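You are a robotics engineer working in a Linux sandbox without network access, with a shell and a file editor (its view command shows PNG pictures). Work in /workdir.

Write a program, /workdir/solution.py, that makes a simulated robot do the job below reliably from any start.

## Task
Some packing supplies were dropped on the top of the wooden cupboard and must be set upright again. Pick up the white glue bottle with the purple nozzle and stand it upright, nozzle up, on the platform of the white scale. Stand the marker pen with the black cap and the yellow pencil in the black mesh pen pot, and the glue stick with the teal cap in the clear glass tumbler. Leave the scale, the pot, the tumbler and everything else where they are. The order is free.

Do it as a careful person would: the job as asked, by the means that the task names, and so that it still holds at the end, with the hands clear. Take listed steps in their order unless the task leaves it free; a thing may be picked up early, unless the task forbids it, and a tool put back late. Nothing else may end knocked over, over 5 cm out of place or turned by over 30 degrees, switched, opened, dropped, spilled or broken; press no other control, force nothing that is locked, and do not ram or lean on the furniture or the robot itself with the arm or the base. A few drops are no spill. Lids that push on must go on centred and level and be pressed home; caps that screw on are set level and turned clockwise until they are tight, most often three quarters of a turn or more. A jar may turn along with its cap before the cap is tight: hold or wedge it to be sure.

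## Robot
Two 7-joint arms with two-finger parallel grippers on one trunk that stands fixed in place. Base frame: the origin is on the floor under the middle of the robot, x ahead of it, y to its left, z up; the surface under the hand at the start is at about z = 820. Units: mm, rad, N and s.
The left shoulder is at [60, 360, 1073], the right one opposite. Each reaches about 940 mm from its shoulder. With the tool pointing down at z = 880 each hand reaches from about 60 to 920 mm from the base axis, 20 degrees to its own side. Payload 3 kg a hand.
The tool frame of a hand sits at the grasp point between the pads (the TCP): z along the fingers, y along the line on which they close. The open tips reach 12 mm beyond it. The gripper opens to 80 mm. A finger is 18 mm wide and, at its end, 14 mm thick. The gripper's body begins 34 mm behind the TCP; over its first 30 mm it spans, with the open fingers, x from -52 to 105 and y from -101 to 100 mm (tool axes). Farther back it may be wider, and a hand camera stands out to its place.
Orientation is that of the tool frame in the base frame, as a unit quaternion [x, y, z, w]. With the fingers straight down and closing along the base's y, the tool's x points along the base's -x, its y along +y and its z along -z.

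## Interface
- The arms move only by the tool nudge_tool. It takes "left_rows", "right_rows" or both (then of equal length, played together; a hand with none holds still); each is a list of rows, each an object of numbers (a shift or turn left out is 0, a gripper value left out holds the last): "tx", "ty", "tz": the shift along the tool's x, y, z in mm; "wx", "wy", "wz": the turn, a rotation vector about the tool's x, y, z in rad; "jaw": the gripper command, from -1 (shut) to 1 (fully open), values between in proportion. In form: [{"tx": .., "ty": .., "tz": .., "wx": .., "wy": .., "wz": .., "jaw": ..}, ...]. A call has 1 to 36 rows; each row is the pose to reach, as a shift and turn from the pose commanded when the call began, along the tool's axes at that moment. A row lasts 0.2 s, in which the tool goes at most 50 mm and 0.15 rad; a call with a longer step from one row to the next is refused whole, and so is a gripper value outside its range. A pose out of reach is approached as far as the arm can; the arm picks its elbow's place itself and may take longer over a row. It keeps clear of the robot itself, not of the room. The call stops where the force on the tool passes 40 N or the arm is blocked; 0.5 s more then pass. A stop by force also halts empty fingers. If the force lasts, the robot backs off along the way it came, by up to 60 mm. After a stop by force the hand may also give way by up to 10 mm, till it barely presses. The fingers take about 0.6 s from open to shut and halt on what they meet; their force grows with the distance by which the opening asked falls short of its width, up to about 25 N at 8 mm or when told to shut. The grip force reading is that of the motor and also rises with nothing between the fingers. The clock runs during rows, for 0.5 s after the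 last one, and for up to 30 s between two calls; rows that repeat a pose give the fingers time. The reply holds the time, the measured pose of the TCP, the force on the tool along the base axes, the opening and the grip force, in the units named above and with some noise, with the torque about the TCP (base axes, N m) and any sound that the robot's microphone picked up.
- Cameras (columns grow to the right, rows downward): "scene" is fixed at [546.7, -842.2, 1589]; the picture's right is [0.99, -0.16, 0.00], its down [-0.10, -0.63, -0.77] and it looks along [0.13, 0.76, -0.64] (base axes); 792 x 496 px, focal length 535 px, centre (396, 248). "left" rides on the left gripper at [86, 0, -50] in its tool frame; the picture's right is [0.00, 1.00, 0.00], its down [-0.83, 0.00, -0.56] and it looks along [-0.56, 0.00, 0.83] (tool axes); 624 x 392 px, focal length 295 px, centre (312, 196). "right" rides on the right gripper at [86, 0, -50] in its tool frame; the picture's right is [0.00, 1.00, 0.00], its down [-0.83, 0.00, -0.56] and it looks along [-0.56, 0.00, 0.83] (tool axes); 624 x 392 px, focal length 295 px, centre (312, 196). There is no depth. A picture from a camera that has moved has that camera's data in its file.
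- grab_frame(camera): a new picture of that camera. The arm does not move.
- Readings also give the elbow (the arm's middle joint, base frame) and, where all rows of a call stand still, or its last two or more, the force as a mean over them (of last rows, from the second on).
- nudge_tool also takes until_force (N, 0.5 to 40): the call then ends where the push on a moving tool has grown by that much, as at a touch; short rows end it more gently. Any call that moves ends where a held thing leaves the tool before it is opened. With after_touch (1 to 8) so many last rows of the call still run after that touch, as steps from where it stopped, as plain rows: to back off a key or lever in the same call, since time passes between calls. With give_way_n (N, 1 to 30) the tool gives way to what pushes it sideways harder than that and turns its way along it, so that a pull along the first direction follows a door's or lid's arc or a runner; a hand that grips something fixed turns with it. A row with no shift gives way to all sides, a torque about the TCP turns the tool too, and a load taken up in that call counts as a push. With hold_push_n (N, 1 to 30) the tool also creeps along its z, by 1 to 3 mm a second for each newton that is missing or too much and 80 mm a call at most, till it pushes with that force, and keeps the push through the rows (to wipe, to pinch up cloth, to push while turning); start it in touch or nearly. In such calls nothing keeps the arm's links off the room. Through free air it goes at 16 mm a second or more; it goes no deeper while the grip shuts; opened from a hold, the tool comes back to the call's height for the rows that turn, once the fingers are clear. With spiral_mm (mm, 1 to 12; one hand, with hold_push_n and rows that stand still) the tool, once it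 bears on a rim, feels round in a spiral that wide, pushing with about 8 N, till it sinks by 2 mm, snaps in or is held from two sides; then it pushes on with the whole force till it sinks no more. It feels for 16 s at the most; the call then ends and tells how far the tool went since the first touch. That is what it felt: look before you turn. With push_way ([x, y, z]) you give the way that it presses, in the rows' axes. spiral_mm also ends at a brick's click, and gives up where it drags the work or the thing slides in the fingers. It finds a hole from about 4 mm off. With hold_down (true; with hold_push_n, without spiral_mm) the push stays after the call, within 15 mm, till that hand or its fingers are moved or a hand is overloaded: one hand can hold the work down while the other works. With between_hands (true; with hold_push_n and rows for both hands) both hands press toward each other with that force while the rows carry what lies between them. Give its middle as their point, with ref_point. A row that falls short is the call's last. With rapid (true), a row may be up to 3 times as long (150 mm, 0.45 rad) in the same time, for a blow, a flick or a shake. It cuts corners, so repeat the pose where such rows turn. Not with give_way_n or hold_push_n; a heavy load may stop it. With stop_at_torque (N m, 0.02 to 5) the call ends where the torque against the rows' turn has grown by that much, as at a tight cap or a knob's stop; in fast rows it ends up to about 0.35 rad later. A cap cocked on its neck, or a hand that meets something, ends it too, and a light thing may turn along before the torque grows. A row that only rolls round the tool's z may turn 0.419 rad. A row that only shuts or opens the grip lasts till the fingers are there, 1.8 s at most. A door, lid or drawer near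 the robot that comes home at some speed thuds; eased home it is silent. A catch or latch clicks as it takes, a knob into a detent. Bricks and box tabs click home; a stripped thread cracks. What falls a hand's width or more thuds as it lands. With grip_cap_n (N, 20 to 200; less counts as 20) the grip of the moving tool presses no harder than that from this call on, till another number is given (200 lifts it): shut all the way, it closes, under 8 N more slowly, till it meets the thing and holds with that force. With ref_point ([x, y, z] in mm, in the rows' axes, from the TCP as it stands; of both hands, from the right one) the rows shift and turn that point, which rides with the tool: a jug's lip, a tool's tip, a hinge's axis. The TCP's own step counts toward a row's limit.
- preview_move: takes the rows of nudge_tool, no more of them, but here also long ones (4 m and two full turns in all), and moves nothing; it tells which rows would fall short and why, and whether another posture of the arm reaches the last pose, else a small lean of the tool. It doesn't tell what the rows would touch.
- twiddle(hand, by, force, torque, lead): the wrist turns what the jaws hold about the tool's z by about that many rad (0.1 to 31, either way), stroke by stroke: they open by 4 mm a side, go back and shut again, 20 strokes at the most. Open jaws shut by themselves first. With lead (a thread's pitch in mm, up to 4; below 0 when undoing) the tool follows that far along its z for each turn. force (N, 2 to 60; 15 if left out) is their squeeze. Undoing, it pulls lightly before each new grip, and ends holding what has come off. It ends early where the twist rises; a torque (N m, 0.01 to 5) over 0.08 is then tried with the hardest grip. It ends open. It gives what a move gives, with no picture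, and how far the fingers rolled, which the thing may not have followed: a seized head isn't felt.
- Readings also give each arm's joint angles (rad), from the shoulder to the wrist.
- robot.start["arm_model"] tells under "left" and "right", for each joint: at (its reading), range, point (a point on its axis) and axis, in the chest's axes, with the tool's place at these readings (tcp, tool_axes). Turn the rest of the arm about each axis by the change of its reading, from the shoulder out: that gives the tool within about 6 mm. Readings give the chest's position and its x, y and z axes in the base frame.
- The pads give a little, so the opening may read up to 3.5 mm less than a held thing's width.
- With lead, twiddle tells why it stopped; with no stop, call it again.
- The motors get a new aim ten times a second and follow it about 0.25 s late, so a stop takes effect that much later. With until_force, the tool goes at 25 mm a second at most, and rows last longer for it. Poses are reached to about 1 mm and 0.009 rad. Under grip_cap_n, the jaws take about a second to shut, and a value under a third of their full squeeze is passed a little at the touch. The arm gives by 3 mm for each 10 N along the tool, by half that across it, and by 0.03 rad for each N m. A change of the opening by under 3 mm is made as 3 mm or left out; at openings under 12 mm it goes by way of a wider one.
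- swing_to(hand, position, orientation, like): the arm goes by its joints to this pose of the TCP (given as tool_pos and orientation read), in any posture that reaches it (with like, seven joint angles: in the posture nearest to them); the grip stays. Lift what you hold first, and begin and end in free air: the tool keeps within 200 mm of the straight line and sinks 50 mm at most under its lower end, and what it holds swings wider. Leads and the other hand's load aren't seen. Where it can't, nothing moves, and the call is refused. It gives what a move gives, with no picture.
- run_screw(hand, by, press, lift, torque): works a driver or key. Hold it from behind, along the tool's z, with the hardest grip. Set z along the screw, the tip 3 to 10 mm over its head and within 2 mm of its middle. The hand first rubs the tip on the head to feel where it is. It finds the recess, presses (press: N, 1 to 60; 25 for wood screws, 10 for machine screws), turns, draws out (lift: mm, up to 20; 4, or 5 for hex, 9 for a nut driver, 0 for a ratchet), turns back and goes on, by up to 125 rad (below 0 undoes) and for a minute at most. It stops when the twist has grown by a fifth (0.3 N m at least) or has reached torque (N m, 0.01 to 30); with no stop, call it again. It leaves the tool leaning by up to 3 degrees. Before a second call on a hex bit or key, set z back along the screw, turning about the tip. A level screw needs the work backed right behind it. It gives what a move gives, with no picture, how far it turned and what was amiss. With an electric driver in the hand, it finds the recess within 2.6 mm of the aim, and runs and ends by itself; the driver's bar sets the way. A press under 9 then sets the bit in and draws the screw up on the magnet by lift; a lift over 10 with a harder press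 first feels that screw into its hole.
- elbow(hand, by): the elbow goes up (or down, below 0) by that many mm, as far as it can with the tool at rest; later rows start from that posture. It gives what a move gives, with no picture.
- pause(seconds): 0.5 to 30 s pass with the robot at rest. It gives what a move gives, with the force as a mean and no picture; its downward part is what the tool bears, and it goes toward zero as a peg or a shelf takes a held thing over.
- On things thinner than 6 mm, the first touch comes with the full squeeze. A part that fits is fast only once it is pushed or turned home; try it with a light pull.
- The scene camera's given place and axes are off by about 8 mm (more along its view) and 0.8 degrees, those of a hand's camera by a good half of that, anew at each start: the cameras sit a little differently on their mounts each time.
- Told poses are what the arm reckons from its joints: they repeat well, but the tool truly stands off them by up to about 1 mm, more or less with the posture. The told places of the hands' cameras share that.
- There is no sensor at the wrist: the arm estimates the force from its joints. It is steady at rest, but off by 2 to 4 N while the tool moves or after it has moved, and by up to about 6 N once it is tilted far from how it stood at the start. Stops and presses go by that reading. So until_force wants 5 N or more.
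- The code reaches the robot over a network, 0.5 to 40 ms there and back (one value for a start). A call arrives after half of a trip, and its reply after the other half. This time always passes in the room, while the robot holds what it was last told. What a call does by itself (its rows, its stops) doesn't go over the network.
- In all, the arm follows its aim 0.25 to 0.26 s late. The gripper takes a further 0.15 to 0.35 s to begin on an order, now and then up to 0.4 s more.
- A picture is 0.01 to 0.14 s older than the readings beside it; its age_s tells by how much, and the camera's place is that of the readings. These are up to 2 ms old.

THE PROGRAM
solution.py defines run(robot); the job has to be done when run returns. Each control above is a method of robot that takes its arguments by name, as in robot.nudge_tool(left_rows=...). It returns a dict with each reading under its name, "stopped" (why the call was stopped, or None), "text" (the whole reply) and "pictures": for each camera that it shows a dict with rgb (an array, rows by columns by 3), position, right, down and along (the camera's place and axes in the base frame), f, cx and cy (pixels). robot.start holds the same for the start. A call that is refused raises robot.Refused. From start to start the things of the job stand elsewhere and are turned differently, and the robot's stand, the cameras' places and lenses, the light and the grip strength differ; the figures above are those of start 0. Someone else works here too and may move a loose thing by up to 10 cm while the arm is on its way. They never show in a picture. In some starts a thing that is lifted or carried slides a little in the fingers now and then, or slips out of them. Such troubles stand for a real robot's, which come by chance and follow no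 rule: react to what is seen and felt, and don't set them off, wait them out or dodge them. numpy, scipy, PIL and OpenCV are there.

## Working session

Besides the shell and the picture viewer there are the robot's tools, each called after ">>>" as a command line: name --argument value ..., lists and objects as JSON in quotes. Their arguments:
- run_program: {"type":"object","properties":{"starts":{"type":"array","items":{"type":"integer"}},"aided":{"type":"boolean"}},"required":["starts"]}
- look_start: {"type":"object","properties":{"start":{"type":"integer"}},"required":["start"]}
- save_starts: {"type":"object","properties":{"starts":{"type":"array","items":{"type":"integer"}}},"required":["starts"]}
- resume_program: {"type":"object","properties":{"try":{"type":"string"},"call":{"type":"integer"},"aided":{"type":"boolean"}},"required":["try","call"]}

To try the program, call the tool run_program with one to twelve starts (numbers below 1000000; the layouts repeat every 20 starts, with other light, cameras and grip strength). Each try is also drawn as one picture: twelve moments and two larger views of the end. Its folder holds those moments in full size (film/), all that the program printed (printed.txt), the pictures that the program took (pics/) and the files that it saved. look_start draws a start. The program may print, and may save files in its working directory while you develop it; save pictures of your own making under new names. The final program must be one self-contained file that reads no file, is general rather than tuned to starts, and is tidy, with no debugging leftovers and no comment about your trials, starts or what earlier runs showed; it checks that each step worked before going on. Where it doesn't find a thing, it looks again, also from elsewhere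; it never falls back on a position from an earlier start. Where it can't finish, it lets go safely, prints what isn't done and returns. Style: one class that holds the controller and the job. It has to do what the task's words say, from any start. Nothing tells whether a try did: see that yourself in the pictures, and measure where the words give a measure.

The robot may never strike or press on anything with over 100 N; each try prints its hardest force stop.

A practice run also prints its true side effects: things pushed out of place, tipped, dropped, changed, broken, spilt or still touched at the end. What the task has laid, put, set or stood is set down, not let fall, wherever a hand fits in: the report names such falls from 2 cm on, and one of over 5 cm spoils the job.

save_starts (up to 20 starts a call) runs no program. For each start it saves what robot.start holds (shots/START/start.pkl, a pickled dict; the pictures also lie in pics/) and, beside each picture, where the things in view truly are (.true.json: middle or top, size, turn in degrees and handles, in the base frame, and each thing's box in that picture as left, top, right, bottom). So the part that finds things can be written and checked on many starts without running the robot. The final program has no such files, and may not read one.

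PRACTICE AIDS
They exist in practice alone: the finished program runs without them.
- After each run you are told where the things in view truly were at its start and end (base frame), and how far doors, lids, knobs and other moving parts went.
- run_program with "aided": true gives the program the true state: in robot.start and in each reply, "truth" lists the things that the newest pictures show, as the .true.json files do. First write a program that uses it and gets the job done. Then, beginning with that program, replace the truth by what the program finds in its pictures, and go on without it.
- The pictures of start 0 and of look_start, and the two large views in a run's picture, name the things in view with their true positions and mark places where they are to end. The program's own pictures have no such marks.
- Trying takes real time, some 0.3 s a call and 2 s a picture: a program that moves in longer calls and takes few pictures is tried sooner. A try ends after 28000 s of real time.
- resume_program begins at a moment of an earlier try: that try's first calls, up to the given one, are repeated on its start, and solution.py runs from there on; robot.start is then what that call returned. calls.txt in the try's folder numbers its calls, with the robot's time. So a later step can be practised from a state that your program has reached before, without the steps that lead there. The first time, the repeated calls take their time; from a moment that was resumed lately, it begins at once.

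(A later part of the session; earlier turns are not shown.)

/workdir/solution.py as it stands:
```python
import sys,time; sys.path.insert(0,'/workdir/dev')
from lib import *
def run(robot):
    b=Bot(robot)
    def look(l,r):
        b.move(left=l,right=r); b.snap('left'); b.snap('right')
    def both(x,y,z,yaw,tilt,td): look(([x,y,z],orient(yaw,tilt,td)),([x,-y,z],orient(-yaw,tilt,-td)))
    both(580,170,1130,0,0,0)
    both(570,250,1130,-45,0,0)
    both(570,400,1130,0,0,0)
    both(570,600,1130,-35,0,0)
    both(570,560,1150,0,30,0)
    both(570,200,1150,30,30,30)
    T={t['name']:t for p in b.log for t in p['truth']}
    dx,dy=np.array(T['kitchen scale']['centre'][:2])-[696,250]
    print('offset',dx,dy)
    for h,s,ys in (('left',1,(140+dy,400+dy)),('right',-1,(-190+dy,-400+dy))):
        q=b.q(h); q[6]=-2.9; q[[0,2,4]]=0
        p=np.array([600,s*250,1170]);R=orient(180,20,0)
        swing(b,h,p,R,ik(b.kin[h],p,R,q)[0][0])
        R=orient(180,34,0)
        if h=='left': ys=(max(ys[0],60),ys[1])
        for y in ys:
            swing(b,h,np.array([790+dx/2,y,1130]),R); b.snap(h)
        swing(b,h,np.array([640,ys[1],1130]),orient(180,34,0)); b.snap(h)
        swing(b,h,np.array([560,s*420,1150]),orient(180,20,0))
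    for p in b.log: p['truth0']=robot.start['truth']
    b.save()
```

>>> run_program --starts '[20,21,22,23,24,25,26,27,28,29]' --aided true

```text
start 20: the program ran to its end; ended at 39 s after 34 calls; force stops 0; side effects: none; picture: runs/005_start20/film.png
truly, at the start (base frame, mm): craft glue bottle middle [706.0, -343.0, 841.0], turned 11.0 degrees; kitchen scale pan top [714.0, 250.0, 838.0], turned -90.0 degrees; glue stick middle [795.0, 545.0, 868.0], turned 78.0 degrees; tumbler middle [779.0, -358.0, 866.0], turned -104.0 degrees; pencil middle [717.0, -10.0, 824.0], turned 0.0 degrees; pen pot middle [852.0, -245.0, 869.0], turned 160.0 degrees; marker pen middle [780.0, 466.0, 829.0], turned 178.0 degrees; dispatch card middle [626.0, -140.0, 821.0], turned -85.0 degrees; kitchen scale tare button middle [610.0, 195.0, 839.0], slid to -0.0 (shut 0.0, open 2.0); kitchen scale middle [696.0, 250.0, 829.0], turned -90.0 degrees; lid middle [876.0, -510.0, 1030.0], turned 0.0 degrees; dispatch card middle [616.0, 20.0, 821.0], turned -90.0 degrees; ball of twine middle [719.0, -524.0, 855.0], turned 0.0 degrees; ink pad middle [826.0, -70.0, 828.0], turned -90.0 degrees
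truly, at the end (base frame, mm): craft glue bottle middle [706.0, -343.0, 841.0], turned 11.0 degrees; kitchen scale pan top [714.0, 250.0, 838.0], turned -90.0 degrees; glue stick middle [795.0, 545.0, 868.0], turned 78.0 degrees; tumbler middle [779.0, -358.0, 866.0], turned -104.0 degrees; pencil middle [717.0, -10.0, 824.0], turned 0.0 degrees; marker pen middle [780.0, 466.0, 829.0], turned 178.0 degrees; ball of twine middle [719.0, -524.0, 855.0], turned 0.0 degrees; kitchen scale middle [696.0, 250.0, 829.0], turned -90.0 degrees; kitchen scale tare button middle [610.0, 195.0, 839.0], slid to -0.0 (shut 0.0, open 2.0); desk fan vanes middle [801.0, 720.0, 1085.0], turned to 0.0 degrees (shut 0.0, open 180.0); dispatch card middle [626.0, -140.0, 821.0], turned -85.0 degrees
truly, parts that move: kitchen scale tare button slides from 0 (shut) to 2 (open) mm: -0 at the start, -0 to -0 on the way, -0 at the end; desk fan vanes turns from 0 (shut) to 180 (open) degrees: 0 at the start, 0 to 0 on the way, 0 at the end; desk fan speed dial turns from 0 (shut) to 120 (open) degrees: 0 at the start, 0 to 0 on the way, 0 at the end
offset 0.0 0.0
swing left 6.1 s dq 3.91 q [ 0.143 -0.22   0.07   2.166 -0.075  0.857 -2.89 ] miss [ 0.057  0.002 -0.054 -0.001 -0.016  0.002  0.009] [-0.3 -0.2 -0.3] right_elbow: [37.1, -294.2, 1392.2]
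swing left 1.7 s dq 0.6 q [ 0.222  0.38   0.105  1.597 -0.365  0.627 -2.595] miss [ 0.014 -0.001 -0.015 -0.003  0.008  0.005 -0.005] [-0.1 -0.2  0.2] right_elbow: [37.1, -294.2, 1392.2]
swing left 1.8 s dq 0.61 q [-0.222  0.274  0.178  1.777 -0.021  0.506 -3.194] miss [-0.039  0.003  0.042 -0.003 -0.018  0.005  0.009] [-0.1  0.9 -0.1] right_elbow: [37.9, -294.1, 1392.0]
swing left 1.7 s dq 0.55 q [-0.244 -0.171  0.175  2.328  0.171  0.394 -3.344] miss [ 0.026  0.001 -0.027 -0.001 -0.008  0.     0.004] [0.  0.1 0.1] right_elbow: [37.9, -294.1, 1392.0]
swing left 1.4 s dq 0.41 q [-0.257 -0.361  0.117  2.356  0.126  0.798 -3.356] miss [ 0.02  -0.    -0.019  0.004 -0.007 -0.007  0.003] [-0.1 -0.2 -0.6] right_elbow: [37.9, -294.1, 1392.0]
swing right 6.0 s dq 3.92 q [ 0.147 -0.22   0.066  2.166 -0.072  0.857 -2.892] miss [ 0.061  0.002 -0.058 -0.001 -0.013  0.003  0.007] [-0.3  0.1  0. ] right_elbow: [70.2, -352.9, 1399.0]
swing right 2.4 s dq 0.55 q [ 0.171  0.332  0.077  1.677 -0.293  0.574 -2.698] miss [ 0.004 -0.001 -0.007  0.002  0.004  0.001  0.002] [-0.6 -1.  -0.1] right_elbow: [236.9, -322.9, 1344.9]
swing right 1.5 s dq 0.51 q [-0.183  0.269  0.136  1.785  0.     0.496 -3.204] miss [-0.028 -0.001  0.03   0.005 -0.013 -0.005  0.009] [-1.  -0.5  0.4] right_elbow: [221.9, -379.1, 1355.8]
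swing right 1.8 s dq 0.54 q [-0.209 -0.173  0.14   2.328  0.157  0.394 -3.332] miss [ 0.014 -0.002 -0.014 -0.002 -0.004  0.002  0.003] [-0.6 -0.4  0.9] right_elbow: [87.9, -354.0, 1398.0]
swing right 1.5 s dq 0.41 q [-0.225 -0.36   0.086  2.353  0.11   0.805 -3.344] miss [ 0.017 -0.001 -0.018  0.    -0.007  0.001  0.003] [-0.6 -0.7  0.3] right_elbow: [27.9, -346.1, 1397.9]

start 21: the program ran to its end; ended at 36 s after 34 calls; force stops 0; side effects: none; picture: runs/005_start21/film.png
truly, at the start (base frame, mm): craft glue bottle middle [744.0, -362.0, 841.0], turned -19.0 degrees; kitchen scale pan top [714.0, 250.0, 838.0], turned -90.0 degrees; glue stick middle [670.0, 480.0, 868.0], turned 87.0 degrees; tumbler middle [855.0, -294.0, 866.0], turned 74.0 degrees; pencil middle [717.0, -10.0, 824.0], turned 0.0 degrees; pen pot middle [693.0, -265.0, 869.0], turned -51.0 degrees; marker pen middle [573.0, 416.0, 829.0], turned 51.0 degrees; dispatch card middle [626.0, -140.0, 821.0], turned -85.0 degrees; kitchen scale tare button middle [610.0, 195.0, 839.0], slid to -0.0 (shut 0.0, open 2.0); kitchen scale middle [696.0, 250.0, 829.0], turned -90.0 degrees; lid middle [876.0, -510.0, 1030.0], turned 0.0 degrees; dispatch card middle [616.0, 20.0, 821.0], turned -90.0 degrees; ink pad middle [826.0, -70.0, 828.0], turned -90.0 degrees; rubber stamp middle [776.0, 50.0, 859.0], turned -90.0 degrees
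truly, at the end (base frame, mm): craft glue bottle middle [744.0, -362.0, 841.0], turned -19.0 degrees; kitchen scale pan top [714.0, 250.0, 838.0], turned -90.0 degrees; glue stick middle [670.0, 480.0, 868.0], turned 87.0 degrees; tumbler middle [855.0, -294.0, 866.0], turned 74.0 degrees; pencil middle [717.0, -10.0, 824.0], turned 0.0 degrees; pen pot middle [693.0, -265.0, 869.0], turned -51.0 degrees; marker pen middle [573.0, 416.0, 829.0], turned 51.0 degrees; lid middle [876.0, -510.0, 1030.0], turned 0.0 degrees; ball of twine middle [719.0, -524.0, 855.0], turned 0.0 degrees; kitchen scale middle [696.0, 250.0, 829.0], turned -90.0 degrees; kitchen scale tare button middle [610.0, 195.0, 839.0], slid to -0.0 (shut 0.0, open 2.0); desk fan vanes middle [801.0, 720.0, 1085.0], turned to 0.0 degrees (shut 0.0, open 180.0); water bottle middle [876.0, -510.0, 926.0], turned 0.0 degrees; dispatch card middle [626.0, -140.0, 821.0], turned -85.0 degrees
truly, parts that move: kitchen scale tare button slides from 0 (shut) to 2 (open) mm: -0 at the start, -0 to -0 on the way, -0 at the end; desk fan vanes turns from 0 (shut) to 180 (open) degrees: 0 at the start, 0 to 0 on the way, 0 at the end; desk fan speed dial turns from 0 (shut) to 120 (open) degrees: 0 at the start, 0 to 0 on the way, 0 at the end
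offset 0.0 0.0
swing left 6.1 s dq 3.93 q [ 0.12  -0.222  0.091  2.168 -0.065  0.85  -2.897] miss [ 0.034  0.    -0.033  0.001 -0.006 -0.005  0.002] [ 0.4 -0.2 -0.3] right_elbow: [36.9, -295.0, 1392.1]
swing left 1.9 s dq 0.6 q [ 0.199  0.382  0.133  1.599 -0.379  0.623 -2.585] miss [ 0.012 -0.    -0.012  0.001  0.008 -0.003 -0.002] [-0.3 -0.8 -0.2] right_elbow: [36.9, -295.0, 1392.1]
swing left 1.6 s dq 0.61 q [-0.248  0.274  0.206  1.78  -0.03   0.497 -3.19 ] miss [-0.038  0.002  0.041  0.001 -0.013 -0.004  0.003] [ 0.   0.3 -0.3] right_elbow: [36.9, -295.0, 1392.1]
swing left 1.8 s dq 0.55 q [-0.276 -0.175  0.208  2.33   0.192  0.391 -3.358] miss [ 0.026 -0.002 -0.026  0.002  0.    -0.004 -0.001] [-0.2 -0.1  0.1] right_elbow: [36.9, -295.0, 1392.1]
swing left 1.5 s dq 0.42 q [-0.29  -0.361  0.147  2.353  0.145  0.806 -3.368] miss [ 0.02   0.002 -0.019  0.002 -0.005 -0.001  0.003] [ 0.  -0.1 -0.3] right_elbow: [36.9, -295.0, 1392.1]
swing right 6.0 s dq 3.91 q [ 0.138 -0.222  0.073  2.166 -0.07   0.857 -2.892] miss [ 0.052 -0.    -0.051 -0.    -0.011  0.002  0.007] [-0.2 -0.5  0. ] right_elbow: [70.3, -352.0, 1399.1]
swing right 1.6 s dq 0.56 q [ 0.168  0.335  0.084  1.67  -0.3    0.583 -2.695] miss [ 0.009  0.001 -0.008 -0.004  0.002  0.009  0.002] [-0.5  0.2  0.2] right_elbow: [237.9, -323.0, 1345.0]
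swing right 1.5 s dq 0.52 q [-0.195  0.272  0.148  1.775  0.005  0.506 -3.217] miss [-0.034  0.001  0.035 -0.004 -0.004  0.005 -0.007] [ 0.  -0.4  0.1] right_elbow: [223.0, -380.0, 1355.0]
swing right 1.7 s dq 0.55 q [-0.218 -0.169  0.148  2.328  0.162  0.393 -3.334] miss [ 0.016  0.002 -0.018 -0.001 -0.003 -0.     0.003] [ 0.  -0.4 -0.2] right_elbow: [89.0, -353.9, 1398.1]
swing right 1.4 s dq 0.41 q [-0.234 -0.361  0.096  2.353  0.112  0.805 -3.342] miss [ 0.017 -0.002 -0.015  0.001 -0.009  0.001  0.008] [-0.5 -0.2 -0.1] right_elbow: [28.0, -344.1, 1398.1]

start 22: the program ran to its end; ended at 38 s after 34 calls; force stops 0; side effects: none; picture: runs/005_start22/film.png
truly, at the start (base frame, mm): craft glue bottle middle [643.0, -387.0, 841.0], turned -174.0 degrees; kitchen scale pan top [714.0, 250.0, 838.0], turned -90.0 degrees; glue stick middle [729.0, 509.0, 868.0], turned -143.0 degrees; tumbler middle [757.0, -384.0, 866.0], turned 131.0 degrees; pencil middle [717.0, -10.0, 824.0], turned 0.0 degrees; pen pot middle [782.0, -211.0, 869.0], turned -11.0 degrees; marker pen middle [642.0, 478.0, 829.0], turned 49.0 degrees; kitchen scale tare button middle [610.0, 195.0, 839.0], slid to -0.0 (shut 0.0, open 2.0); kitchen scale middle [696.0, 250.0, 829.0], turned -90.0 degrees; dispatch card middle [616.0, 20.0, 821.0], turned -90.0 degrees; dispatch card middle [626.0, -140.0, 821.0], turned -85.0 degrees; rubber stamp middle [776.0, 50.0, 859.0], turned -90.0 degrees
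truly, at the end (base frame, mm): craft glue bottle middle [643.0, -387.0, 841.0], turned -174.0 degrees; kitchen scale pan top [714.0, 250.0, 838.0], turned -90.0 degrees; glue stick middle [729.0, 509.0, 868.0], turned -143.0 degrees; tumbler middle [757.0, -384.0, 866.0], turned 131.0 degrees; pencil middle [717.0, -10.0, 824.0], turned 0.0 degrees; pen pot middle [782.0, -211.0, 869.0], turned -11.0 degrees; marker pen middle [642.0, 478.0, 829.0], turned 49.0 degrees; lid middle [876.0, -510.0, 1030.0], turned 0.0 degrees; ball of twine middle [719.0, -524.0, 855.0], turned 0.0 degrees; kitchen scale middle [696.0, 250.0, 829.0], turned -90.0 degrees; kitchen scale tare button middle [610.0, 195.0, 839.0], slid to -0.0 (shut 0.0, open 2.0); desk fan vanes middle [801.0, 720.0, 1085.0], turned to 0.0 degrees (shut 0.0, open 180.0); water bottle middle [876.0, -510.0, 926.0], turned 0.0 degrees; dispatch card middle [626.0, -140.0, 821.0], turned -85.0 degrees
truly, parts that move: kitchen scale tare button slides from 0 (shut) to 2 (open) mm: -0 at the start, -0 to -0 on the way, -0 at the end; desk fan vanes turns from 0 (shut) to 180 (open) degrees: 0 at the start, 0 to 0 on the way, 0 at the end; desk fan speed dial turns from 0 (shut) to 120 (open) degrees: 0 at the start, 0 to 0 on the way, 0 at the end
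offset 0.0 0.0
swing left 6.0 s dq 3.91 q [ 0.119 -0.222  0.093  2.166 -0.068  0.859 -2.887] miss [ 0.033 -0.    -0.031 -0.    -0.009  0.005  0.012] [-0.2  0.1 -0.1] right_elbow: [42.0, -304.0, 1394.0]
swing left 1.8 s dq 0.61 q [ 0.197  0.382  0.133  1.595 -0.382  0.628 -2.588] miss [ 0.011 -0.001 -0.013 -0.002  0.006  0.003 -0.005] [-0.1 -0.4  0.6] right_elbow: [42.0, -304.0, 1394.0]
swing left 2.3 s dq 0.61 q [-0.244  0.274  0.204  1.778 -0.038  0.504 -3.178] miss [-0.033  0.001  0.038 -0.    -0.02   0.003  0.015] [ 0.1 -1.9 -0.1] right_elbow: [42.0, -304.0, 1394.0]
swing left 2.4 s dq 0.55 q [-0.274 -0.171  0.206  2.325  0.182  0.4   -3.349] miss [ 0.026  0.001 -0.026 -0.003 -0.009  0.006  0.007] [ 0.4 -0.4  0.4] right_elbow: [42.0, -304.0, 1394.0]
swing left 1.3 s dq 0.41 q [-0.284 -0.363  0.143  2.356  0.143  0.799 -3.368] miss [ 0.023 -0.002 -0.02   0.005 -0.005 -0.007  0.002] [ 0.2 -0.3 -0.6] right_elbow: [42.0, -304.0, 1394.0]
swing right 6.0 s dq 3.95 q [ 0.157 -0.222  0.058  2.168 -0.079  0.857 -2.883] miss [ 0.07  -0.001 -0.065  0.002 -0.019  0.003  0.015] [-0.5  0.5 -0.6] right_elbow: [70.0, -354.0, 1399.0]
swing right 1.7 s dq 0.56 q [ 0.182  0.335  0.066  1.67  -0.286  0.581 -2.709] miss [ 0.007  0.001 -0.008 -0.004  0.006  0.009 -0.006] [ 0.2 -0.4  0. ] right_elbow: [238.1, -322.0, 1344.1]
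swing right 1.4 s dq 0.51 q [-0.178  0.269  0.129  1.782  0.014  0.499 -3.218] miss [-0.035 -0.002  0.035  0.004 -0.004 -0.002 -0.002] [-0.2  0.1  0. ] right_elbow: [222.1, -378.0, 1356.0]
swing right 1.8 s dq 0.55 q [-0.197 -0.169  0.127  2.33   0.161  0.391 -3.339] miss [ 0.016  0.001 -0.018  0.001  0.005 -0.001 -0.008] [ 0.1 -0.3  0.1] right_elbow: [89.0, -355.1, 1398.0]
swing right 1.4 s dq 0.41 q [-0.215 -0.36   0.077  2.356  0.108  0.799 -3.344] miss [ 0.017 -0.002 -0.018  0.004 -0.003 -0.004 -0.001] [ 0.   0.1 -0.2] right_elbow: [28.0, -346.0, 1398.0]

start 23: the program ran to its end; ended at 40 s after 34 calls; force stops 0; side effects: none; picture: runs/005_start23/film.png
truly, at the start (base frame, mm): craft glue bottle middle [818.0, -259.0, 841.0], turned 2.0 degrees; kitchen scale pan top [814.0, 350.0, 838.0], turned -90.0 degrees; glue stick middle [902.0, 507.0, 868.0], turned -60.0 degrees; tumbler middle [960.0, -265.0, 866.0], turned -60.0 degrees; pencil middle [817.0, 90.0, 824.0], turned 0.0 degrees; pen pot middle [862.0, -153.0, 869.0], turned 86.0 degrees; marker pen middle [700.0, 511.0, 829.0], turned 27.0 degrees; kitchen scale tare button middle [710.0, 295.0, 839.0], slid to -0.0 (shut 0.0, open 2.0); dispatch card middle [726.0, -40.0, 821.0], turned -85.0 degrees; ball of twine middle [819.0, -424.0, 855.0], turned 0.0 degrees; lid middle [976.0, -410.0, 1030.0], turned 0.0 degrees; kitchen scale middle [796.0, 350.0, 829.0], turned -90.0 degrees
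truly, at the end (base frame, mm): craft glue bottle middle [818.0, -259.0, 841.0], turned 2.0 degrees; kitchen scale pan top [814.0, 350.0, 838.0], turned -90.0 degrees; glue stick middle [902.0, 507.0, 868.0], turned -60.0 degrees; tumbler middle [960.0, -265.0, 866.0], turned -60.0 degrees; pencil middle [817.0, 90.0, 824.0], turned 0.0 degrees; pen pot middle [862.0, -153.0, 869.0], turned 86.0 degrees; marker pen middle [700.0, 511.0, 829.0], turned 27.0 degrees; kitchen scale tare button middle [710.0, 295.0, 839.0], slid to -0.0 (shut 0.0, open 2.0); ball of twine middle [819.0, -424.0, 855.0], turned 0.0 degrees; kitchen scale middle [796.0, 350.0, 829.0], turned -90.0 degrees; lid middle [976.0, -410.0, 1030.0], turned 0.0 degrees
truly, parts that move: kitchen scale tare button slides from 0 (shut) to 2 (open) mm: -0 at the start, -0 to -0 on the way, -0 at the end; desk fan vanes turns from 0 (shut) to 180 (open) degrees: 0 at the start, 0 to 0 on the way, 0 at the end
offset 100.0 100.0
swing left 6.1 s dq 3.93 q [ 0.119 -0.22   0.091  2.164 -0.065  0.857 -2.897] miss [ 0.033  0.003 -0.033 -0.003 -0.006  0.002  0.002] [ 0.1  0.2 -0.2] right_elbow: [38.0, -296.0, 1391.9]
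swing left 1.9 s dq 0.68 q [ 0.103  0.464  0.072  1.484 -0.204  0.618 -2.848] miss [ 0.001  0.003 -0.001 -0.004  0.006  0.003  0.   ] [ 0.3  0.1 -0.1] right_elbow: [38.0, -296.0, 1391.9]
swing left 1.6 s dq 0.54 q [-0.342  0.478  0.187  1.471  0.051  0.616 -3.374] miss [-0.036  0.002  0.043  0.001 -0.025 -0.001  0.014] [-0.4  0.6  0.6] right_elbow: [38.2, -295.9, 1393.0]
swing left 2.1 s dq 0.79 q [-0.278 -0.119  0.035  2.262  0.33   0.436 -3.643] miss [-0.037  0.001  0.035 -0.     0.011 -0.003 -0.045] [ 0.   0.1 -0.5] right_elbow: [38.1, -295.9, 1392.1]
swing left 1.3 s dq 0.37 q [-0.274 -0.363  0.133  2.353  0.127  0.805 -3.356] miss [-0.009 -0.002  0.008  0.001 -0.001  0.    -0.001] [-0.5  0.5  0.3] right_elbow: [38.1, -295.9, 1392.1]
swing right 6.0 s dq 3.92 q [ 0.134 -0.22   0.079  2.164 -0.073  0.857 -2.889] miss [ 0.048  0.002 -0.045 -0.003 -0.014  0.002  0.01 ] [0.1 0.3 0. ] right_elbow: [71.0, -351.9, 1398.9]
swing right 3.0 s dq 0.94 q [ 0.286  0.62   0.105  1.222 -0.375  0.77  -2.583] miss [ 0.02  -0.002 -0.031  0.     0.023 -0.003 -0.008] [ 0.  -0.4  0.7] right_elbow: [297.9, -281.0, 1283.0]
swing right 1.3 s dq 0.36 q [-0.075  0.44   0.185  1.531 -0.202  0.59  -2.939] miss [-0.023  0.001  0.027  0.001 -0.009 -0.001  0.003] [ 0.2 -1.   0.7] right_elbow: [269.0, -361.0, 1324.0]
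swing right 2.3 s dq 0.79 q [-0.12  -0.168  0.222  2.325 -0.059  0.389 -2.983] miss [-0.005 -0.     0.005  0.001  0.008 -0.003 -0.006] [0.  0.1 0.1] right_elbow: [88.0, -345.0, 1397.9]
swing right 1.5 s dq 0.41 q [-0.168 -0.358  0.033  2.353  0.08   0.801 -3.321] miss [-0.01  -0.     0.007  0.     0.004 -0.    -0.004] [-0.4 -0.6  0.1] right_elbow: [27.0, -352.0, 1398.1]

start 24: the program ran to its end; ended at 40 s after 34 calls; force stops 0; side effects: none; picture: runs/005_start24/film.png
truly, at the start (base frame, mm): craft glue bottle middle [709.0, -302.0, 841.0], turned 7.0 degrees; kitchen scale pan top [714.0, 300.0, 838.0], turned -90.0 degrees; glue stick middle [603.0, 483.0, 868.0], turned 117.0 degrees; tumbler middle [784.0, -280.0, 866.0], turned 31.0 degrees; pencil middle [717.0, 40.0, 824.0], turned 0.0 degrees; pen pot middle [934.0, -250.0, 869.0], turned 2.0 degrees; marker pen middle [594.0, 604.0, 829.0], turned 96.0 degrees; kitchen scale tare button middle [610.0, 245.0, 839.0], slid to -0.0 (shut 0.0, open 2.0); kitchen scale middle [696.0, 300.0, 829.0], turned -90.0 degrees; dispatch card middle [626.0, -90.0, 821.0], turned -85.0 degrees; dispatch card middle [616.0, 70.0, 821.0], turned -90.0 degrees; rubber stamp middle [776.0, 100.0, 859.0], turned -90.0 degrees
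truly, at the end (base frame, mm): craft glue bottle middle [709.0, -302.0, 841.0], turned 7.0 degrees; kitchen scale pan top [714.0, 300.0, 838.0], turned -90.0 degrees; glue stick middle [603.0, 483.0, 868.0], turned 117.0 degrees; tumbler middle [784.0, -280.0, 866.0], turned 31.0 degrees; pencil middle [717.0, 40.0, 824.0], turned 0.0 degrees; pen pot middle [934.0, -250.0, 869.0], turned 2.0 degrees; marker pen middle [594.0, 604.0, 829.0], turned 96.0 degrees; lid middle [876.0, -460.0, 1030.0], turned 0.0 degrees; ball of twine middle [719.0, -474.0, 855.0], turned 0.0 degrees; kitchen scale tare button middle [610.0, 245.0, 839.0], slid to -0.0 (shut 0.0, open 2.0); kitchen scale middle [696.0, 300.0, 829.0], turned -90.0 degrees; desk fan vanes middle [801.0, 770.0, 1085.0], turned to 0.0 degrees (shut 0.0, open 180.0)
truly, parts that move: kitchen scale tare button slides from 0 (shut) to 2 (open) mm: -0 at the start, -0 to -0 on the way, -0 at the end; desk fan vanes turns from 0 (shut) to 180 (open) degrees: 0 at the start, 0 to 0 on the way, 0 at the end; desk fan speed dial turns from 0 (shut) to 120 (open) degrees: 0 at the start, 0 to 0 on the way, 0 at the end
offset 0.0 50.0
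swing left 5.9 s dq 3.89 q [ 0.126 -0.22   0.087  2.164 -0.073  0.862 -2.885] miss [ 0.041  0.002 -0.038 -0.003 -0.014  0.007  0.015] [-0.4 -0.4 -0.4] right_elbow: [36.8, -290.1, 1391.1]
swing left 1.8 s dq 0.55 q [ 0.155  0.335  0.098  1.67  -0.3    0.581 -2.702] miss [ 0.008  0.    -0.008 -0.004  0.009  0.006 -0.009] [ 0.  -0.3  0.1] right_elbow: [36.8, -290.1, 1391.1]
swing left 2.4 s dq 0.63 q [-0.281  0.29   0.168  1.754  0.054  0.513 -3.318] miss [-0.036  0.004  0.04  -0.001 -0.025 -0.002  0.014] [ 0.7 -0.5  0. ] right_elbow: [37.9, -290.1, 1391.1]
swing left 2.4 s dq 0.55 q [-0.333 -0.152  0.178  2.3    0.279  0.419 -3.513] miss [ 0.019  0.001 -0.018 -0.002 -0.004  0.004  0.004] [-0.1 -0.3 -0.2] right_elbow: [37.9, -290.1, 1391.1]
swing left 1.3 s dq 0.39 q [-0.337 -0.365  0.192  2.353  0.164  0.806 -3.382] miss [ 0.008 -0.001 -0.006  0.003 -0.003 -0.003  0.002] [-0.2 -0.1 -0.6] right_elbow: [37.9, -290.1, 1391.1]
swing right 6.0 s dq 3.91 q [ 0.124 -0.225  0.089  2.171 -0.072  0.848 -2.889] miss [ 0.038 -0.003 -0.036  0.004 -0.013 -0.007  0.01 ] [-0.2 -0.4  0.2] right_elbow: [68.8, -352.1, 1399.1]
swing right 1.7 s dq 0.61 q [ 0.202  0.382  0.127  1.597 -0.379  0.627 -2.585] miss [ 0.013 -0.    -0.016 -0.001  0.007  0.002 -0.002] [ 0.  -0.3 -0.4] right_elbow: [248.2, -310.9, 1336.2]
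swing right 2.2 s dq 0.48 q [-0.154  0.269  0.182  1.784 -0.108  0.501 -3.056] miss [-0.024  0.     0.026  0.    -0.013  0.001  0.009] [0.  0.5 0.2] right_elbow: [223.0, -370.0, 1356.0]
swing right 2.4 s dq 0.55 q [-0.173 -0.176  0.192  2.337  0.056  0.386 -3.163] miss [ 0.014  0.001 -0.012  0.    -0.001  0.001 -0.   ] [-0.1  0.8  0.2] right_elbow: [86.9, -349.0, 1397.9]
swing right 1.3 s dq 0.42 q [-0.187 -0.358  0.054  2.354  0.094  0.796 -3.328] miss [ 0.025  0.001 -0.022  0.001 -0.007 -0.007  0.008] [ 0.4  0.4 -0.1] right_elbow: [28.1, -349.1, 1398.1]

start 25: the program ran to its end; ended at 39 s after 34 calls; force stops 0; side effects: none; picture: runs/005_start25/film.png
truly, at the start (base frame, mm): craft glue bottle middle [770.0, -398.0, 841.0], turned -4.0 degrees; kitchen scale pan top [764.0, 200.0, 838.0], turned -90.0 degrees; glue stick middle [926.0, 257.0, 868.0], turned -37.0 degrees; tumbler middle [950.0, -390.0, 866.0], turned 65.0 degrees; pencil middle [767.0, -60.0, 824.0], turned 0.0 degrees; pen pot middle [836.0, -346.0, 869.0], turned -118.0 degrees; marker pen middle [641.0, 553.0, 829.0], turned -145.0 degrees; dispatch card middle [676.0, -190.0, 821.0], turned -85.0 degrees; kitchen scale tare button middle [660.0, 145.0, 839.0], slid to -0.0 (shut 0.0, open 2.0); kitchen scale middle [746.0, 200.0, 829.0], turned -90.0 degrees; lid middle [926.0, -560.0, 1030.0], turned 0.0 degrees; ball of twine middle [769.0, -574.0, 855.0], turned 0.0 degrees; dispatch card middle [666.0, -30.0, 821.0], turned -90.0 degrees; ink pad middle [876.0, -120.0, 828.0], turned -90.0 degrees
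truly, at the end (base frame, mm): craft glue bottle middle [770.0, -398.0, 841.0], turned -4.0 degrees; kitchen scale pan top [764.0, 200.0, 838.0], turned -90.0 degrees; glue stick middle [926.0, 257.0, 868.0], turned -37.0 degrees; tumbler middle [950.0, -390.0, 866.0], turned 65.0 degrees; pencil middle [767.0, -60.0, 824.0], turned 0.0 degrees; pen pot middle [836.0, -346.0, 869.0], turned -118.0 degrees; marker pen middle [641.0, 553.0, 829.0], turned -145.0 degrees; desk fan vanes middle [851.0, 670.0, 1085.0], turned to 0.0 degrees (shut 0.0, open 180.0); ball of twine middle [769.0, -574.0, 855.0], turned 0.0 degrees; lid middle [926.0, -560.0, 1030.0], turned 0.0 degrees; dispatch card middle [676.0, -190.0, 821.0], turned -85.0 degrees; kitchen scale tare button middle [660.0, 145.0, 839.0], slid to -0.0 (shut 0.0, open 2.0); kitchen scale middle [746.0, 200.0, 829.0], turned -90.0 degrees
truly, parts that move: kitchen scale tare button slides from 0 (shut) to 2 (open) mm: -0 at the start, -0 to -0 on the way, -0 at the end; desk fan vanes turns from 0 (shut) to 180 (open) degrees: 0 at the start, 0 to 0 on the way, 0 at the end; desk fan speed dial turns from 0 (shut) to 120 (open) degrees: 0 at the start, 0 to 0 on the way, 0 at the end
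offset 50.0 -50.0
swing left 6.1 s dq 3.95 q [ 0.162 -0.22   0.052  2.168 -0.082  0.853 -2.883] miss [ 0.075  0.002 -0.071  0.002 -0.023 -0.002  0.016] [-0.3 -0.1 -0.4] right_elbow: [38.1, -294.1, 1391.9]
swing left 2.1 s dq 0.8 q [ 0.264  0.527  0.14   1.37  -0.417  0.726 -2.536] miss [-0.014  0.001  0.02  -0.002 -0.015  0.005  0.008] [-0.1 -0.2  0.1] right_elbow: [38.1, -294.1, 1391.9]
swing left 1.6 s dq 0.51 q [-0.188  0.349  0.227  1.672 -0.155  0.534 -3.032] miss [-0.03  -0.001  0.034  0.004 -0.022 -0.005  0.013] [-0.4  0.1  0.3] right_elbow: [38.1, -294.1, 1391.9]
swing left 1.9 s dq 0.66 q [-0.234 -0.18   0.251  2.34   0.082  0.379 -3.182] miss [ 0.019 -0.001 -0.019  0.005 -0.003 -0.008  0.001] [-0.4  0.   0. ] right_elbow: [38.1, -294.1, 1391.9]
swing left 1.4 s dq 0.43 q [-0.246 -0.361  0.106  2.354  0.119  0.799 -3.348] miss [ 0.023 -0.001 -0.022  0.003 -0.01  -0.007  0.008] [-0.4 -0.1 -0.2] right_elbow: [38.1, -294.1, 1391.9]
swing right 6.0 s dq 3.92 q [ 0.122 -0.222  0.089  2.168 -0.068  0.85  -2.897] miss [ 0.036 -0.    -0.035  0.002 -0.009 -0.005  0.002] [0.5 0.3 0. ] right_elbow: [70.1, -351.0, 1399.3]
swing right 1.7 s dq 0.6 q [ 0.108  0.379  0.066  1.611 -0.216  0.579 -2.831] miss [ 0.005  0.001 -0.006 -0.003  0.001  0.006  0.   ] [-0.1  0.  -0.5] right_elbow: [252.0, -333.7, 1336.1]
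swing right 2.2 s dq 0.48 q [-0.255  0.367  0.15   1.639  0.042  0.555 -3.3  ] miss [-0.028  0.003  0.033 -0.002 -0.018  0.004  0.014] [0.1 0.9 0.3] right_elbow: [245.9, -396.1, 1339.0]
swing right 2.0 s dq 0.66 q [-0.326 -0.152  0.171  2.302  0.278  0.414 -3.512] miss [ 0.018  0.001 -0.017  0.    -0.003 -0.001  0.003] [0.  0.3 0. ] right_elbow: [94.9, -357.2, 1398.0]
swing right 2.0 s dq 0.39 q [-0.33  -0.365  0.185  2.351  0.159  0.808 -3.382] miss [ 0.009 -0.001 -0.007  0.001 -0.005 -0.001 -0.001] [0.1 0.3 0.2] right_elbow: [30.0, -333.8, 1397.0]

start 26: the program ran to its end; ended at 38 s after 34 calls; force stops 0; side effects: none; picture: runs/005_start26/film.png
truly, at the start (base frame, mm): craft glue bottle middle [705.0, -348.0, 841.0], turned 8.0 degrees; kitchen scale pan top [714.0, 250.0, 838.0], turned -90.0 degrees; glue stick middle [617.0, 594.0, 868.0], turned 161.0 degrees; tumbler middle [928.0, -392.0, 866.0], turned 132.0 degrees; pencil middle [717.0, -10.0, 824.0], turned 0.0 degrees; pen pot middle [797.0, -382.0, 869.0], turned -75.0 degrees; marker pen middle [762.0, 425.0, 829.0], turned 109.0 degrees; kitchen scale tare button middle [610.0, 195.0, 839.0], slid to -0.0 (shut 0.0, open 2.0); lid middle [876.0, -510.0, 1030.0], turned 0.0 degrees; kitchen scale middle [696.0, 250.0, 829.0], turned -90.0 degrees; ball of twine middle [719.0, -524.0, 855.0], turned 0.0 degrees; dispatch card middle [626.0, -140.0, 821.0], turned -85.0 degrees; water bottle middle [876.0, -510.0, 926.0], turned 0.0 degrees; dispatch card middle [616.0, 20.0, 821.0], turned -90.0 degrees; rubber stamp middle [776.0, 50.0, 859.0], turned -90.0 degrees
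truly, at the end (base frame, mm): craft glue bottle middle [705.0, -348.0, 841.0], turned 8.0 degrees; kitchen scale pan top [714.0, 250.0, 838.0], turned -90.0 degrees; glue stick middle [617.0, 594.0, 868.0], turned 161.0 degrees; tumbler middle [928.0, -392.0, 866.0], turned 132.0 degrees; pencil middle [717.0, -10.0, 824.0], turned 0.0 degrees; pen pot middle [797.0, -382.0, 869.0], turned -75.0 degrees; marker pen middle [762.0, 425.0, 829.0], turned 109.0 degrees; lid middle [876.0, -510.0, 1030.0], turned 0.0 degrees; ball of twine middle [719.0, -524.0, 855.0], turned 0.0 degrees; kitchen scale middle [696.0, 250.0, 829.0], turned -90.0 degrees; kitchen scale tare button middle [610.0, 195.0, 839.0], slid to -0.0 (shut 0.0, open 2.0); desk fan vanes middle [801.0, 720.0, 1085.0], turned to 0.0 degrees (shut 0.0, open 180.0); water bottle middle [876.0, -510.0, 926.0], turned 0.0 degrees; dispatch card middle [626.0, -140.0, 821.0], turned -85.0 degrees
truly, parts that move: kitchen scale tare button slides from 0 (shut) to 2 (open) mm: -0 at the start, -0 to -0 on the way, -0 at the end; desk fan vanes turns from 0 (shut) to 180 (open) degrees: 0 at the start, 0 to 0 on the way, 0 at the end; desk fan speed dial turns from 0 (shut) to 120 (open) degrees: 0 at the start, 0 to 0 on the way, 0 at the end
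offset 0.0 0.0
swing left 6.1 s dq 3.9 q [ 0.126 -0.22   0.086  2.166 -0.072  0.857 -2.887] miss [ 0.041  0.002 -0.038 -0.    -0.013  0.002  0.013] [ 0.1  0.4 -0.4] right_elbow: [37.1, -291.9, 1392.2]
swing left 2.5 s dq 0.6 q [ 0.206  0.382  0.124  1.597 -0.375  0.625 -2.588] miss [ 0.014 -0.    -0.014 -0.001  0.008  0.    -0.003] [ 0.3  0.2 -0.1] right_elbow: [37.1, -291.9, 1392.2]
swing left 1.6 s dq 0.61 q [-0.239  0.271  0.195  1.782 -0.03   0.499 -3.187] miss [-0.037 -0.001  0.039  0.003 -0.018 -0.002  0.01 ] [-0.8  0.5  0.8] right_elbow: [37.1, -291.9, 1392.2]
swing left 2.5 s dq 0.55 q [-0.267 -0.173  0.199  2.33   0.176  0.394 -3.348] miss [ 0.024 -0.    -0.023  0.002 -0.012 -0.001  0.006] [-0.1 -0.2 -0.4] right_elbow: [37.1, -291.9, 1392.2]
swing left 1.3 s dq 0.41 q [-0.279 -0.363  0.138  2.354  0.136  0.801 -3.36 ] miss [ 0.02  -0.002 -0.018  0.003 -0.008 -0.006  0.008] [-0.3 -0.1 -0.1] right_elbow: [37.1, -291.9, 1392.2]
swing right 6.0 s dq 3.91 q [ 0.14  -0.222  0.075  2.168 -0.073  0.853 -2.889] miss [ 0.055  0.    -0.049  0.002 -0.014 -0.002  0.01 ] [ 0.   0.4 -0.3] right_elbow: [70.0, -352.1, 1399.1]
swing right 1.7 s dq 0.56 q [ 0.168  0.335  0.084  1.672 -0.302  0.579 -2.693] miss [ 0.009  0.001 -0.009 -0.002  0.     0.005  0.004] [ 0.1  0.  -0.4] right_elbow: [237.9, -322.9, 1344.1]
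swing right 1.6 s dq 0.52 q [-1.940e-01  2.710e-01  1.470e-01  1.778e+00  3.000e-03  5.030e-01
 -3.208e+00] miss [-0.032  0.     0.033 -0.001 -0.006  0.002  0.002] [-0.1 -0.4  0.1] right_elbow: [222.9, -379.9, 1356.1]
swing right 1.7 s dq 0.55 q [-0.213 -0.173  0.145  2.332  0.169  0.389 -3.341] miss [ 0.021 -0.002 -0.021  0.003  0.004 -0.004 -0.004] [-0.7  0.5  0. ] right_elbow: [88.0, -354.0, 1397.9]
swing right 1.5 s dq 0.42 q [-0.232 -0.361  0.094  2.354  0.11   0.801 -3.342] miss [ 0.017 -0.001 -0.016  0.002 -0.01  -0.003  0.007] [-0.2 -0.1  0.2] right_elbow: [28.1, -344.0, 1398.0]

start 27: the program ran to its end; ended at 37 s after 34 calls; force stops 0; side effects: none; picture: runs/005_start27/film.png
truly, at the start (base frame, mm): craft glue bottle middle [790.0, -258.0, 841.0], turned -17.0 degrees; kitchen scale pan top [764.0, 350.0, 838.0], turned -90.0 degrees; glue stick middle [897.0, 550.0, 868.0], turned 65.0 degrees; tumbler middle [936.0, -217.0, 866.0], turned -43.0 degrees; pencil middle [767.0, 90.0, 824.0], turned 0.0 degrees; pen pot middle [740.0, -180.0, 869.0], turned 77.0 degrees; marker pen middle [670.0, 574.0, 829.0], turned 144.0 degrees; kitchen scale tare button middle [660.0, 295.0, 839.0], slid to -0.0 (shut 0.0, open 2.0); dispatch card middle [676.0, -40.0, 821.0], turned -85.0 degrees; kitchen scale middle [746.0, 350.0, 829.0], turned -90.0 degrees; dispatch card middle [666.0, 120.0, 821.0], turned -90.0 degrees
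truly, at the end (base frame, mm): craft glue bottle middle [790.0, -258.0, 841.0], turned -17.0 degrees; kitchen scale pan top [764.0, 350.0, 838.0], turned -90.0 degrees; glue stick middle [897.0, 550.0, 868.0], turned 65.0 degrees; tumbler middle [936.0, -217.0, 866.0], turned -43.0 degrees; pencil middle [767.0, 90.0, 824.0], turned 0.0 degrees; pen pot middle [740.0, -180.0, 869.0], turned 77.0 degrees; marker pen middle [670.0, 574.0, 829.0], turned 144.0 degrees; kitchen scale tare button middle [660.0, 295.0, 839.0], slid to -0.0 (shut 0.0, open 2.0); ball of twine middle [769.0, -424.0, 855.0], turned 0.0 degrees; kitchen scale middle [746.0, 350.0, 829.0], turned -90.0 degrees; lid middle [926.0, -410.0, 1030.0], turned 0.0 degrees
truly, parts that move: kitchen scale tare button slides from 0 (shut) to 2 (open) mm: -0 at the start, -0 to -0 on the way, -0 at the end; desk fan vanes turns from 0 (shut) to 180 (open) degrees: 0 at the start, 0 to 0 on the way, 0 at the end; desk fan speed dial turns from 0 (shut) to 120 (open) degrees: 0 at the start, 0 to 0 on the way, 0 at the end
offset 50.0 100.0
swing left 6.1 s dq 3.89 q [ 0.108 -0.223  0.101  2.168 -0.061  0.855 -2.902] miss [ 0.023  0.    -0.024  0.    -0.002  0.001 -0.003] [-0.4  0.6  0.2] right_elbow: [43.0, -307.8, 1395.0]
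swing left 1.7 s dq 0.6 q [ 0.093  0.379  0.084  1.614 -0.223  0.574 -2.831] miss [ 0.002  0.001 -0.002 -0.002  0.003  0.001 -0.005] [-0.2 -0.2  0. ] right_elbow: [43.0, -307.8, 1395.0]
swing left 1.6 s dq 0.58 q [-0.318  0.393  0.141  1.595  0.11   0.579 -3.419] miss [-0.004  0.002  0.001 -0.005  0.002  0.005 -0.003] [-0.4  1.4 -0.3] right_elbow: [43.0, -307.8, 1395.0]
swing left 1.9 s dq 0.67 q [-0.267 -0.12   0.026  2.264  0.328  0.431 -3.639] miss [-0.061  0.     0.061  0.001  0.017 -0.006 -0.041] [-0.3  0.5  0.2] right_elbow: [43.0, -307.8, 1395.0]
swing left 1.3 s dq 0.37 q [-0.264 -0.361  0.122  2.356  0.131  0.798 -3.355] miss [-0.008 -0.     0.006  0.003  0.008 -0.006 -0.003] [-0.1  0.  -0.3] right_elbow: [43.0, -307.8, 1395.0]
swing right 6.1 s dq 3.96 q [ 0.117 -0.222  0.094  2.166 -0.066  0.855 -2.894] miss [ 0.03   0.001 -0.028 -0.001 -0.007  0.     0.005] [-0.1 -0.1  0.3] right_elbow: [70.0, -350.8, 1399.0]
swing right 2.2 s dq 0.79 q [ 0.23   0.532  0.183  1.367 -0.449  0.735 -2.522] miss [-0.013  0.004  0.017 -0.005 -0.014  0.009  0.005] [ 0.   0.1 -0.7] right_elbow: [281.1, -293.0, 1304.0]
swing right 1.5 s dq 0.39 q [-0.141  0.361  0.253  1.655 -0.232  0.553 -2.913] miss [-0.022  0.001  0.025  0.001 -0.003  0.001 -0.002] [-0.4 -0.3  0. ] right_elbow: [247.1, -366.0, 1339.9]
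swing right 1.9 s dq 0.67 q [-0.176 -0.169  0.278  2.325 -0.045  0.389 -2.991] miss [ 0.016  0.003 -0.016 -0.    -0.009 -0.002  0.008] [ 0.  -0.1 -0.1] right_elbow: [88.1, -342.1, 1398.0]
swing right 1.5 s dq 0.41 q [-0.175 -0.358  0.04   2.354  0.091  0.798 -3.332] miss [ 0.034  0.001 -0.033  0.001 -0.009 -0.005  0.003] [-0.1 -0.4 -0.2] right_elbow: [28.2, -351.1, 1398.2]

start 28: the program ran to its end; ended at 38 s after 34 calls; force stops 0; side effects: none; picture: runs/005_start28/film.png
truly, at the start (base frame, mm): craft glue bottle middle [746.0, -308.0, 841.0], turned -25.0 degrees; kitchen scale pan top [714.0, 300.0, 838.0], turned -90.0 degrees; glue stick middle [773.0, 466.0, 868.0], turned -89.0 degrees; tumbler middle [678.0, -276.0, 866.0], turned -40.0 degrees; pencil middle [717.0, 40.0, 824.0], turned 0.0 degrees; pen pot middle [840.0, -228.0, 869.0], turned 123.0 degrees; marker pen middle [624.0, 460.0, 829.0], turned 7.0 degrees; dispatch card middle [626.0, -90.0, 821.0], turned -85.0 degrees; kitchen scale tare button middle [610.0, 245.0, 839.0], slid to -0.0 (shut 0.0, open 2.0); kitchen scale middle [696.0, 300.0, 829.0], turned -90.0 degrees; dispatch card middle [616.0, 70.0, 821.0], turned -90.0 degrees; ink pad middle [826.0, -20.0, 828.0], turned -90.0 degrees; lid middle [876.0, -460.0, 1030.0], turned 0.0 degrees; ball of twine middle [719.0, -474.0, 855.0], turned 0.0 degrees; rubber stamp middle [776.0, 100.0, 859.0], turned -90.0 degrees
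truly, at the end (base frame, mm): craft glue bottle middle [746.0, -308.0, 841.0], turned -25.0 degrees; kitchen scale pan top [714.0, 300.0, 838.0], turned -90.0 degrees; glue stick middle [773.0, 466.0, 868.0], turned -89.0 degrees; tumbler middle [678.0, -276.0, 866.0], turned -40.0 degrees; pencil middle [717.0, 40.0, 824.0], turned 0.0 degrees; pen pot middle [840.0, -228.0, 869.0], turned 123.0 degrees; marker pen middle [624.0, 460.0, 829.0], turned 7.0 degrees; ball of twine middle [719.0, -474.0, 855.0], turned 0.0 degrees; lid middle [876.0, -460.0, 1030.0], turned 0.0 degrees; kitchen scale tare button middle [610.0, 245.0, 839.0], slid to -0.0 (shut 0.0, open 2.0); kitchen scale middle [696.0, 300.0, 829.0], turned -90.0 degrees; water bottle middle [876.0, -460.0, 926.0], turned 0.0 degrees; desk fan vanes middle [801.0, 770.0, 1085.0], turned to 0.0 degrees (shut 0.0, open 180.0)
truly, parts that move: kitchen scale tare button slides from 0 (shut) to 2 (open) mm: -0 at the start, -0 to -0 on the way, -0 at the end; desk fan vanes turns from 0 (shut) to 180 (open) degrees: 0 at the start, 0 to 0 on the way, 0 at the end; desk fan speed dial turns from 0 (shut) to 120 (open) degrees: 0 at the start, 0 to 0 on the way, 0 at the end
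offset 0.0 50.0
swing left 5.9 s dq 3.89 q [ 0.105 -0.222  0.108  2.164 -0.065  0.859 -2.889] miss [ 0.021  0.001 -0.017 -0.003 -0.007  0.004  0.01 ] [-0.4 -0.7  0. ] right_elbow: [41.0, -301.0, 1394.0]
swing left 1.7 s dq 0.56 q [ 0.133  0.337  0.122  1.67  -0.314  0.581 -2.691] miss [ 0.007  0.003 -0.007 -0.005  0.008  0.004 -0.006] [ 0.3 -0.4  0.5] right_elbow: [41.0, -301.0, 1394.0]
swing left 2.3 s dq 0.63 q [-0.304  0.29   0.192  1.756  0.042  0.511 -3.306] miss [-0.035  0.004  0.038 -0.001 -0.023 -0.003  0.017] [ 0.7 -1.  -0.4] right_elbow: [41.0, -301.0, 1394.0]
swing left 1.8 s dq 0.55 q [-0.354 -0.154  0.201  2.304  0.286  0.412 -3.515] miss [ 0.027  0.001 -0.023  0.002 -0.007 -0.005  0.009] [ 0.1 -1.4  0.5] right_elbow: [41.0, -301.0, 1394.0]
swing left 2.1 s dq 0.4 q [-0.319 -0.363  0.176  2.353  0.154  0.805 -3.374] miss [ 0.048  0.004 -0.042  0.002 -0.024 -0.006  0.018] [ 0.  -0.1  0.3] right_elbow: [41.0, -301.0, 1394.0]
swing right 6.0 s dq 3.95 q [ 0.124 -0.222  0.089  2.166 -0.072  0.857 -2.892] miss [ 0.037  0.001 -0.034 -0.001 -0.013  0.002  0.006] [-0.6  0.3 -0.3] right_elbow: [70.0, -350.9, 1399.0]
swing right 1.8 s dq 0.6 q [ 0.201  0.382  0.129  1.597 -0.374  0.628 -2.588] miss [ 0.011  0.    -0.012 -0.002  0.011  0.003 -0.005] [-0.1  0.4  0. ] right_elbow: [248.0, -310.9, 1336.1]
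swing right 1.4 s dq 0.48 q [-0.155  0.269  0.183  1.784 -0.101  0.501 -3.063] miss [-0.025  0.001  0.028 -0.    -0.007  0.001  0.002] [-0.3  0.   0. ] right_elbow: [223.0, -370.0, 1356.1]
swing right 1.7 s dq 0.55 q [-0.169 -0.176  0.187  2.337  0.052  0.382 -3.161] miss [ 0.018  0.002 -0.017  0.    -0.005 -0.004  0.002] [ 0.1  0.  -0.4] right_elbow: [87.1, -349.1, 1398.1]
swing right 1.3 s dq 0.42 q [-0.183 -0.36   0.049  2.356  0.089  0.798 -3.325] miss [ 0.024 -0.001 -0.022  0.003 -0.01  -0.005  0.009] [-0.6  0.1 -0.4] right_elbow: [27.0, -349.9, 1398.0]

start 29: the program ran to its end; ended at 42 s after 34 calls; force stops 0; side effects: none; picture: runs/005_start29/film.png
truly, at the start (base frame, mm): craft glue bottle middle [768.0, -307.0, 841.0], turned 3.0 degrees; kitchen scale pan top [764.0, 300.0, 838.0], turned -90.0 degrees; glue stick middle [897.0, 593.0, 868.0], turned 71.0 degrees; tumbler middle [961.0, -271.0, 866.0], turned 74.0 degrees; pencil middle [767.0, 40.0, 824.0], turned 0.0 degrees; pen pot middle [765.0, -164.0, 869.0], turned 89.0 degrees; marker pen middle [805.0, 470.0, 829.0], turned -176.0 degrees; kitchen scale tare button middle [660.0, 245.0, 839.0], slid to -0.0 (shut 0.0, open 2.0); dispatch card middle [676.0, -90.0, 821.0], turned -85.0 degrees
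truly, at the end (base frame, mm): craft glue bottle middle [768.0, -307.0, 841.0], turned 3.0 degrees; kitchen scale pan top [764.0, 300.0, 838.0], turned -90.0 degrees; glue stick middle [897.0, 593.0, 868.0], turned 71.0 degrees; tumbler middle [961.0, -271.0, 866.0], turned 74.0 degrees; pencil middle [767.0, 40.0, 824.0], turned 0.0 degrees; pen pot middle [765.0, -164.0, 869.0], turned 89.0 degrees; marker pen middle [805.0, 470.0, 829.0], turned -176.0 degrees; ball of twine middle [769.0, -474.0, 855.0], turned 0.0 degrees; kitchen scale tare button middle [660.0, 245.0, 839.0], slid to -0.0 (shut 0.0, open 2.0); lid middle [926.0, -460.0, 1030.0], turned 0.0 degrees; kitchen scale middle [746.0, 300.0, 829.0], turned -90.0 degrees; water bottle middle [926.0, -460.0, 926.0], turned 0.0 degrees
truly, parts that move: kitchen scale tare button slides from 0 (shut) to 2 (open) mm: -0 at the start, -0 to -0 on the way, -0 at the end; desk fan vanes turns from 0 (shut) to 180 (open) degrees: 0 at the start, 0 to 0 on the way, 0 at the end; desk fan speed dial turns from 0 (shut) to 120 (open) degrees: 0 at the start, 0 to 0 on the way, 0 at the end
offset 50.0 50.0
swing left 6.1 s dq 3.89 q [ 0.119 -0.223  0.094  2.169 -0.07   0.853 -2.889] miss [ 0.035 -0.001 -0.031  0.003 -0.011 -0.002  0.011] [-0.6 -0.5  0.1] right_elbow: [38.9, -298.0, 1392.9]
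swing left 2.5 s dq 0.64 q [ 0.152  0.412  0.098  1.557 -0.297  0.611 -2.714] miss [ 0.009 -0.003 -0.01   0.002  0.004 -0.001  0.001] [-0.2  0.9  0.8] right_elbow: [38.9, -298.0, 1392.9]
swing left 1.6 s dq 0.58 q [-0.302  0.367  0.199  1.644  0.016  0.548 -3.29 ] miss [-0.039  0.001  0.042  0.004 -0.019 -0.002  0.009] [-0.6  0.9  0.7] right_elbow: [39.9, -298.1, 1393.1]
swing left 2.7 s dq 0.66 q [-0.379 -0.152  0.223  2.3    0.297  0.415 -3.527] miss [ 0.027  0.002 -0.026 -0.    -0.004 -0.003  0.002] [ 0.6 -0.2 -0.2] right_elbow: [39.0, -298.1, 1392.9]
swing left 1.3 s dq 0.4 q [-0.344 -0.365  0.197  2.351  0.168  0.808 -3.381] miss [ 0.047  0.002 -0.043  0.002 -0.021 -0.004  0.019] [0.2 0.  0. ] right_elbow: [39.0, -298.1, 1392.9]
swing right 6.0 s dq 3.93 q [ 0.106 -0.223  0.105  2.171 -0.063  0.848 -2.896] miss [ 0.02  -0.001 -0.019  0.005 -0.004 -0.007  0.003] [ 0.   0.3 -0.3] right_elbow: [69.0, -350.0, 1399.0]
swing right 2.7 s dq 0.7 q [ 0.195  0.461  0.134  1.475 -0.37   0.668 -2.616] miss [ 0.015 -0.004 -0.018  0.     0.012  0.003 -0.008] [-0.7 -0.1  1.5] right_elbow: [268.1, -307.9, 1319.7]
swing right 2.2 s dq 0.43 q [-0.166  0.353  0.206  1.663 -0.138  0.543 -3.039] miss [-0.02   0.004  0.027 -0.006 -0.014  0.005  0.011] [0.5 1.9 0.2] right_elbow: [245.2, -373.9, 1342.0]
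swing right 2.7 s dq 0.67 q [-0.201 -0.175  0.22   2.334  0.07   0.387 -3.175] miss [ 0.024  0.003 -0.023 -0.002 -0.003  0.    -0.001] [ 0.5  0.6 -0.3] right_elbow: [87.0, -347.0, 1397.9]
swing right 1.4 s dq 0.42 q [-0.216 -0.36   0.08   2.353  0.101  0.801 -3.332] miss [ 0.024 -0.001 -0.022  0.002 -0.014 -0.004  0.014] [-0.1 -0.1  0. ] right_elbow: [28.0, -346.1, 1398.1]
```

```bash
cd /workdir; sed -i "/print('swing'/d" dev/lib.py; sed -i "/print('offset'/d" solution.py
```

```text
(no output)
```

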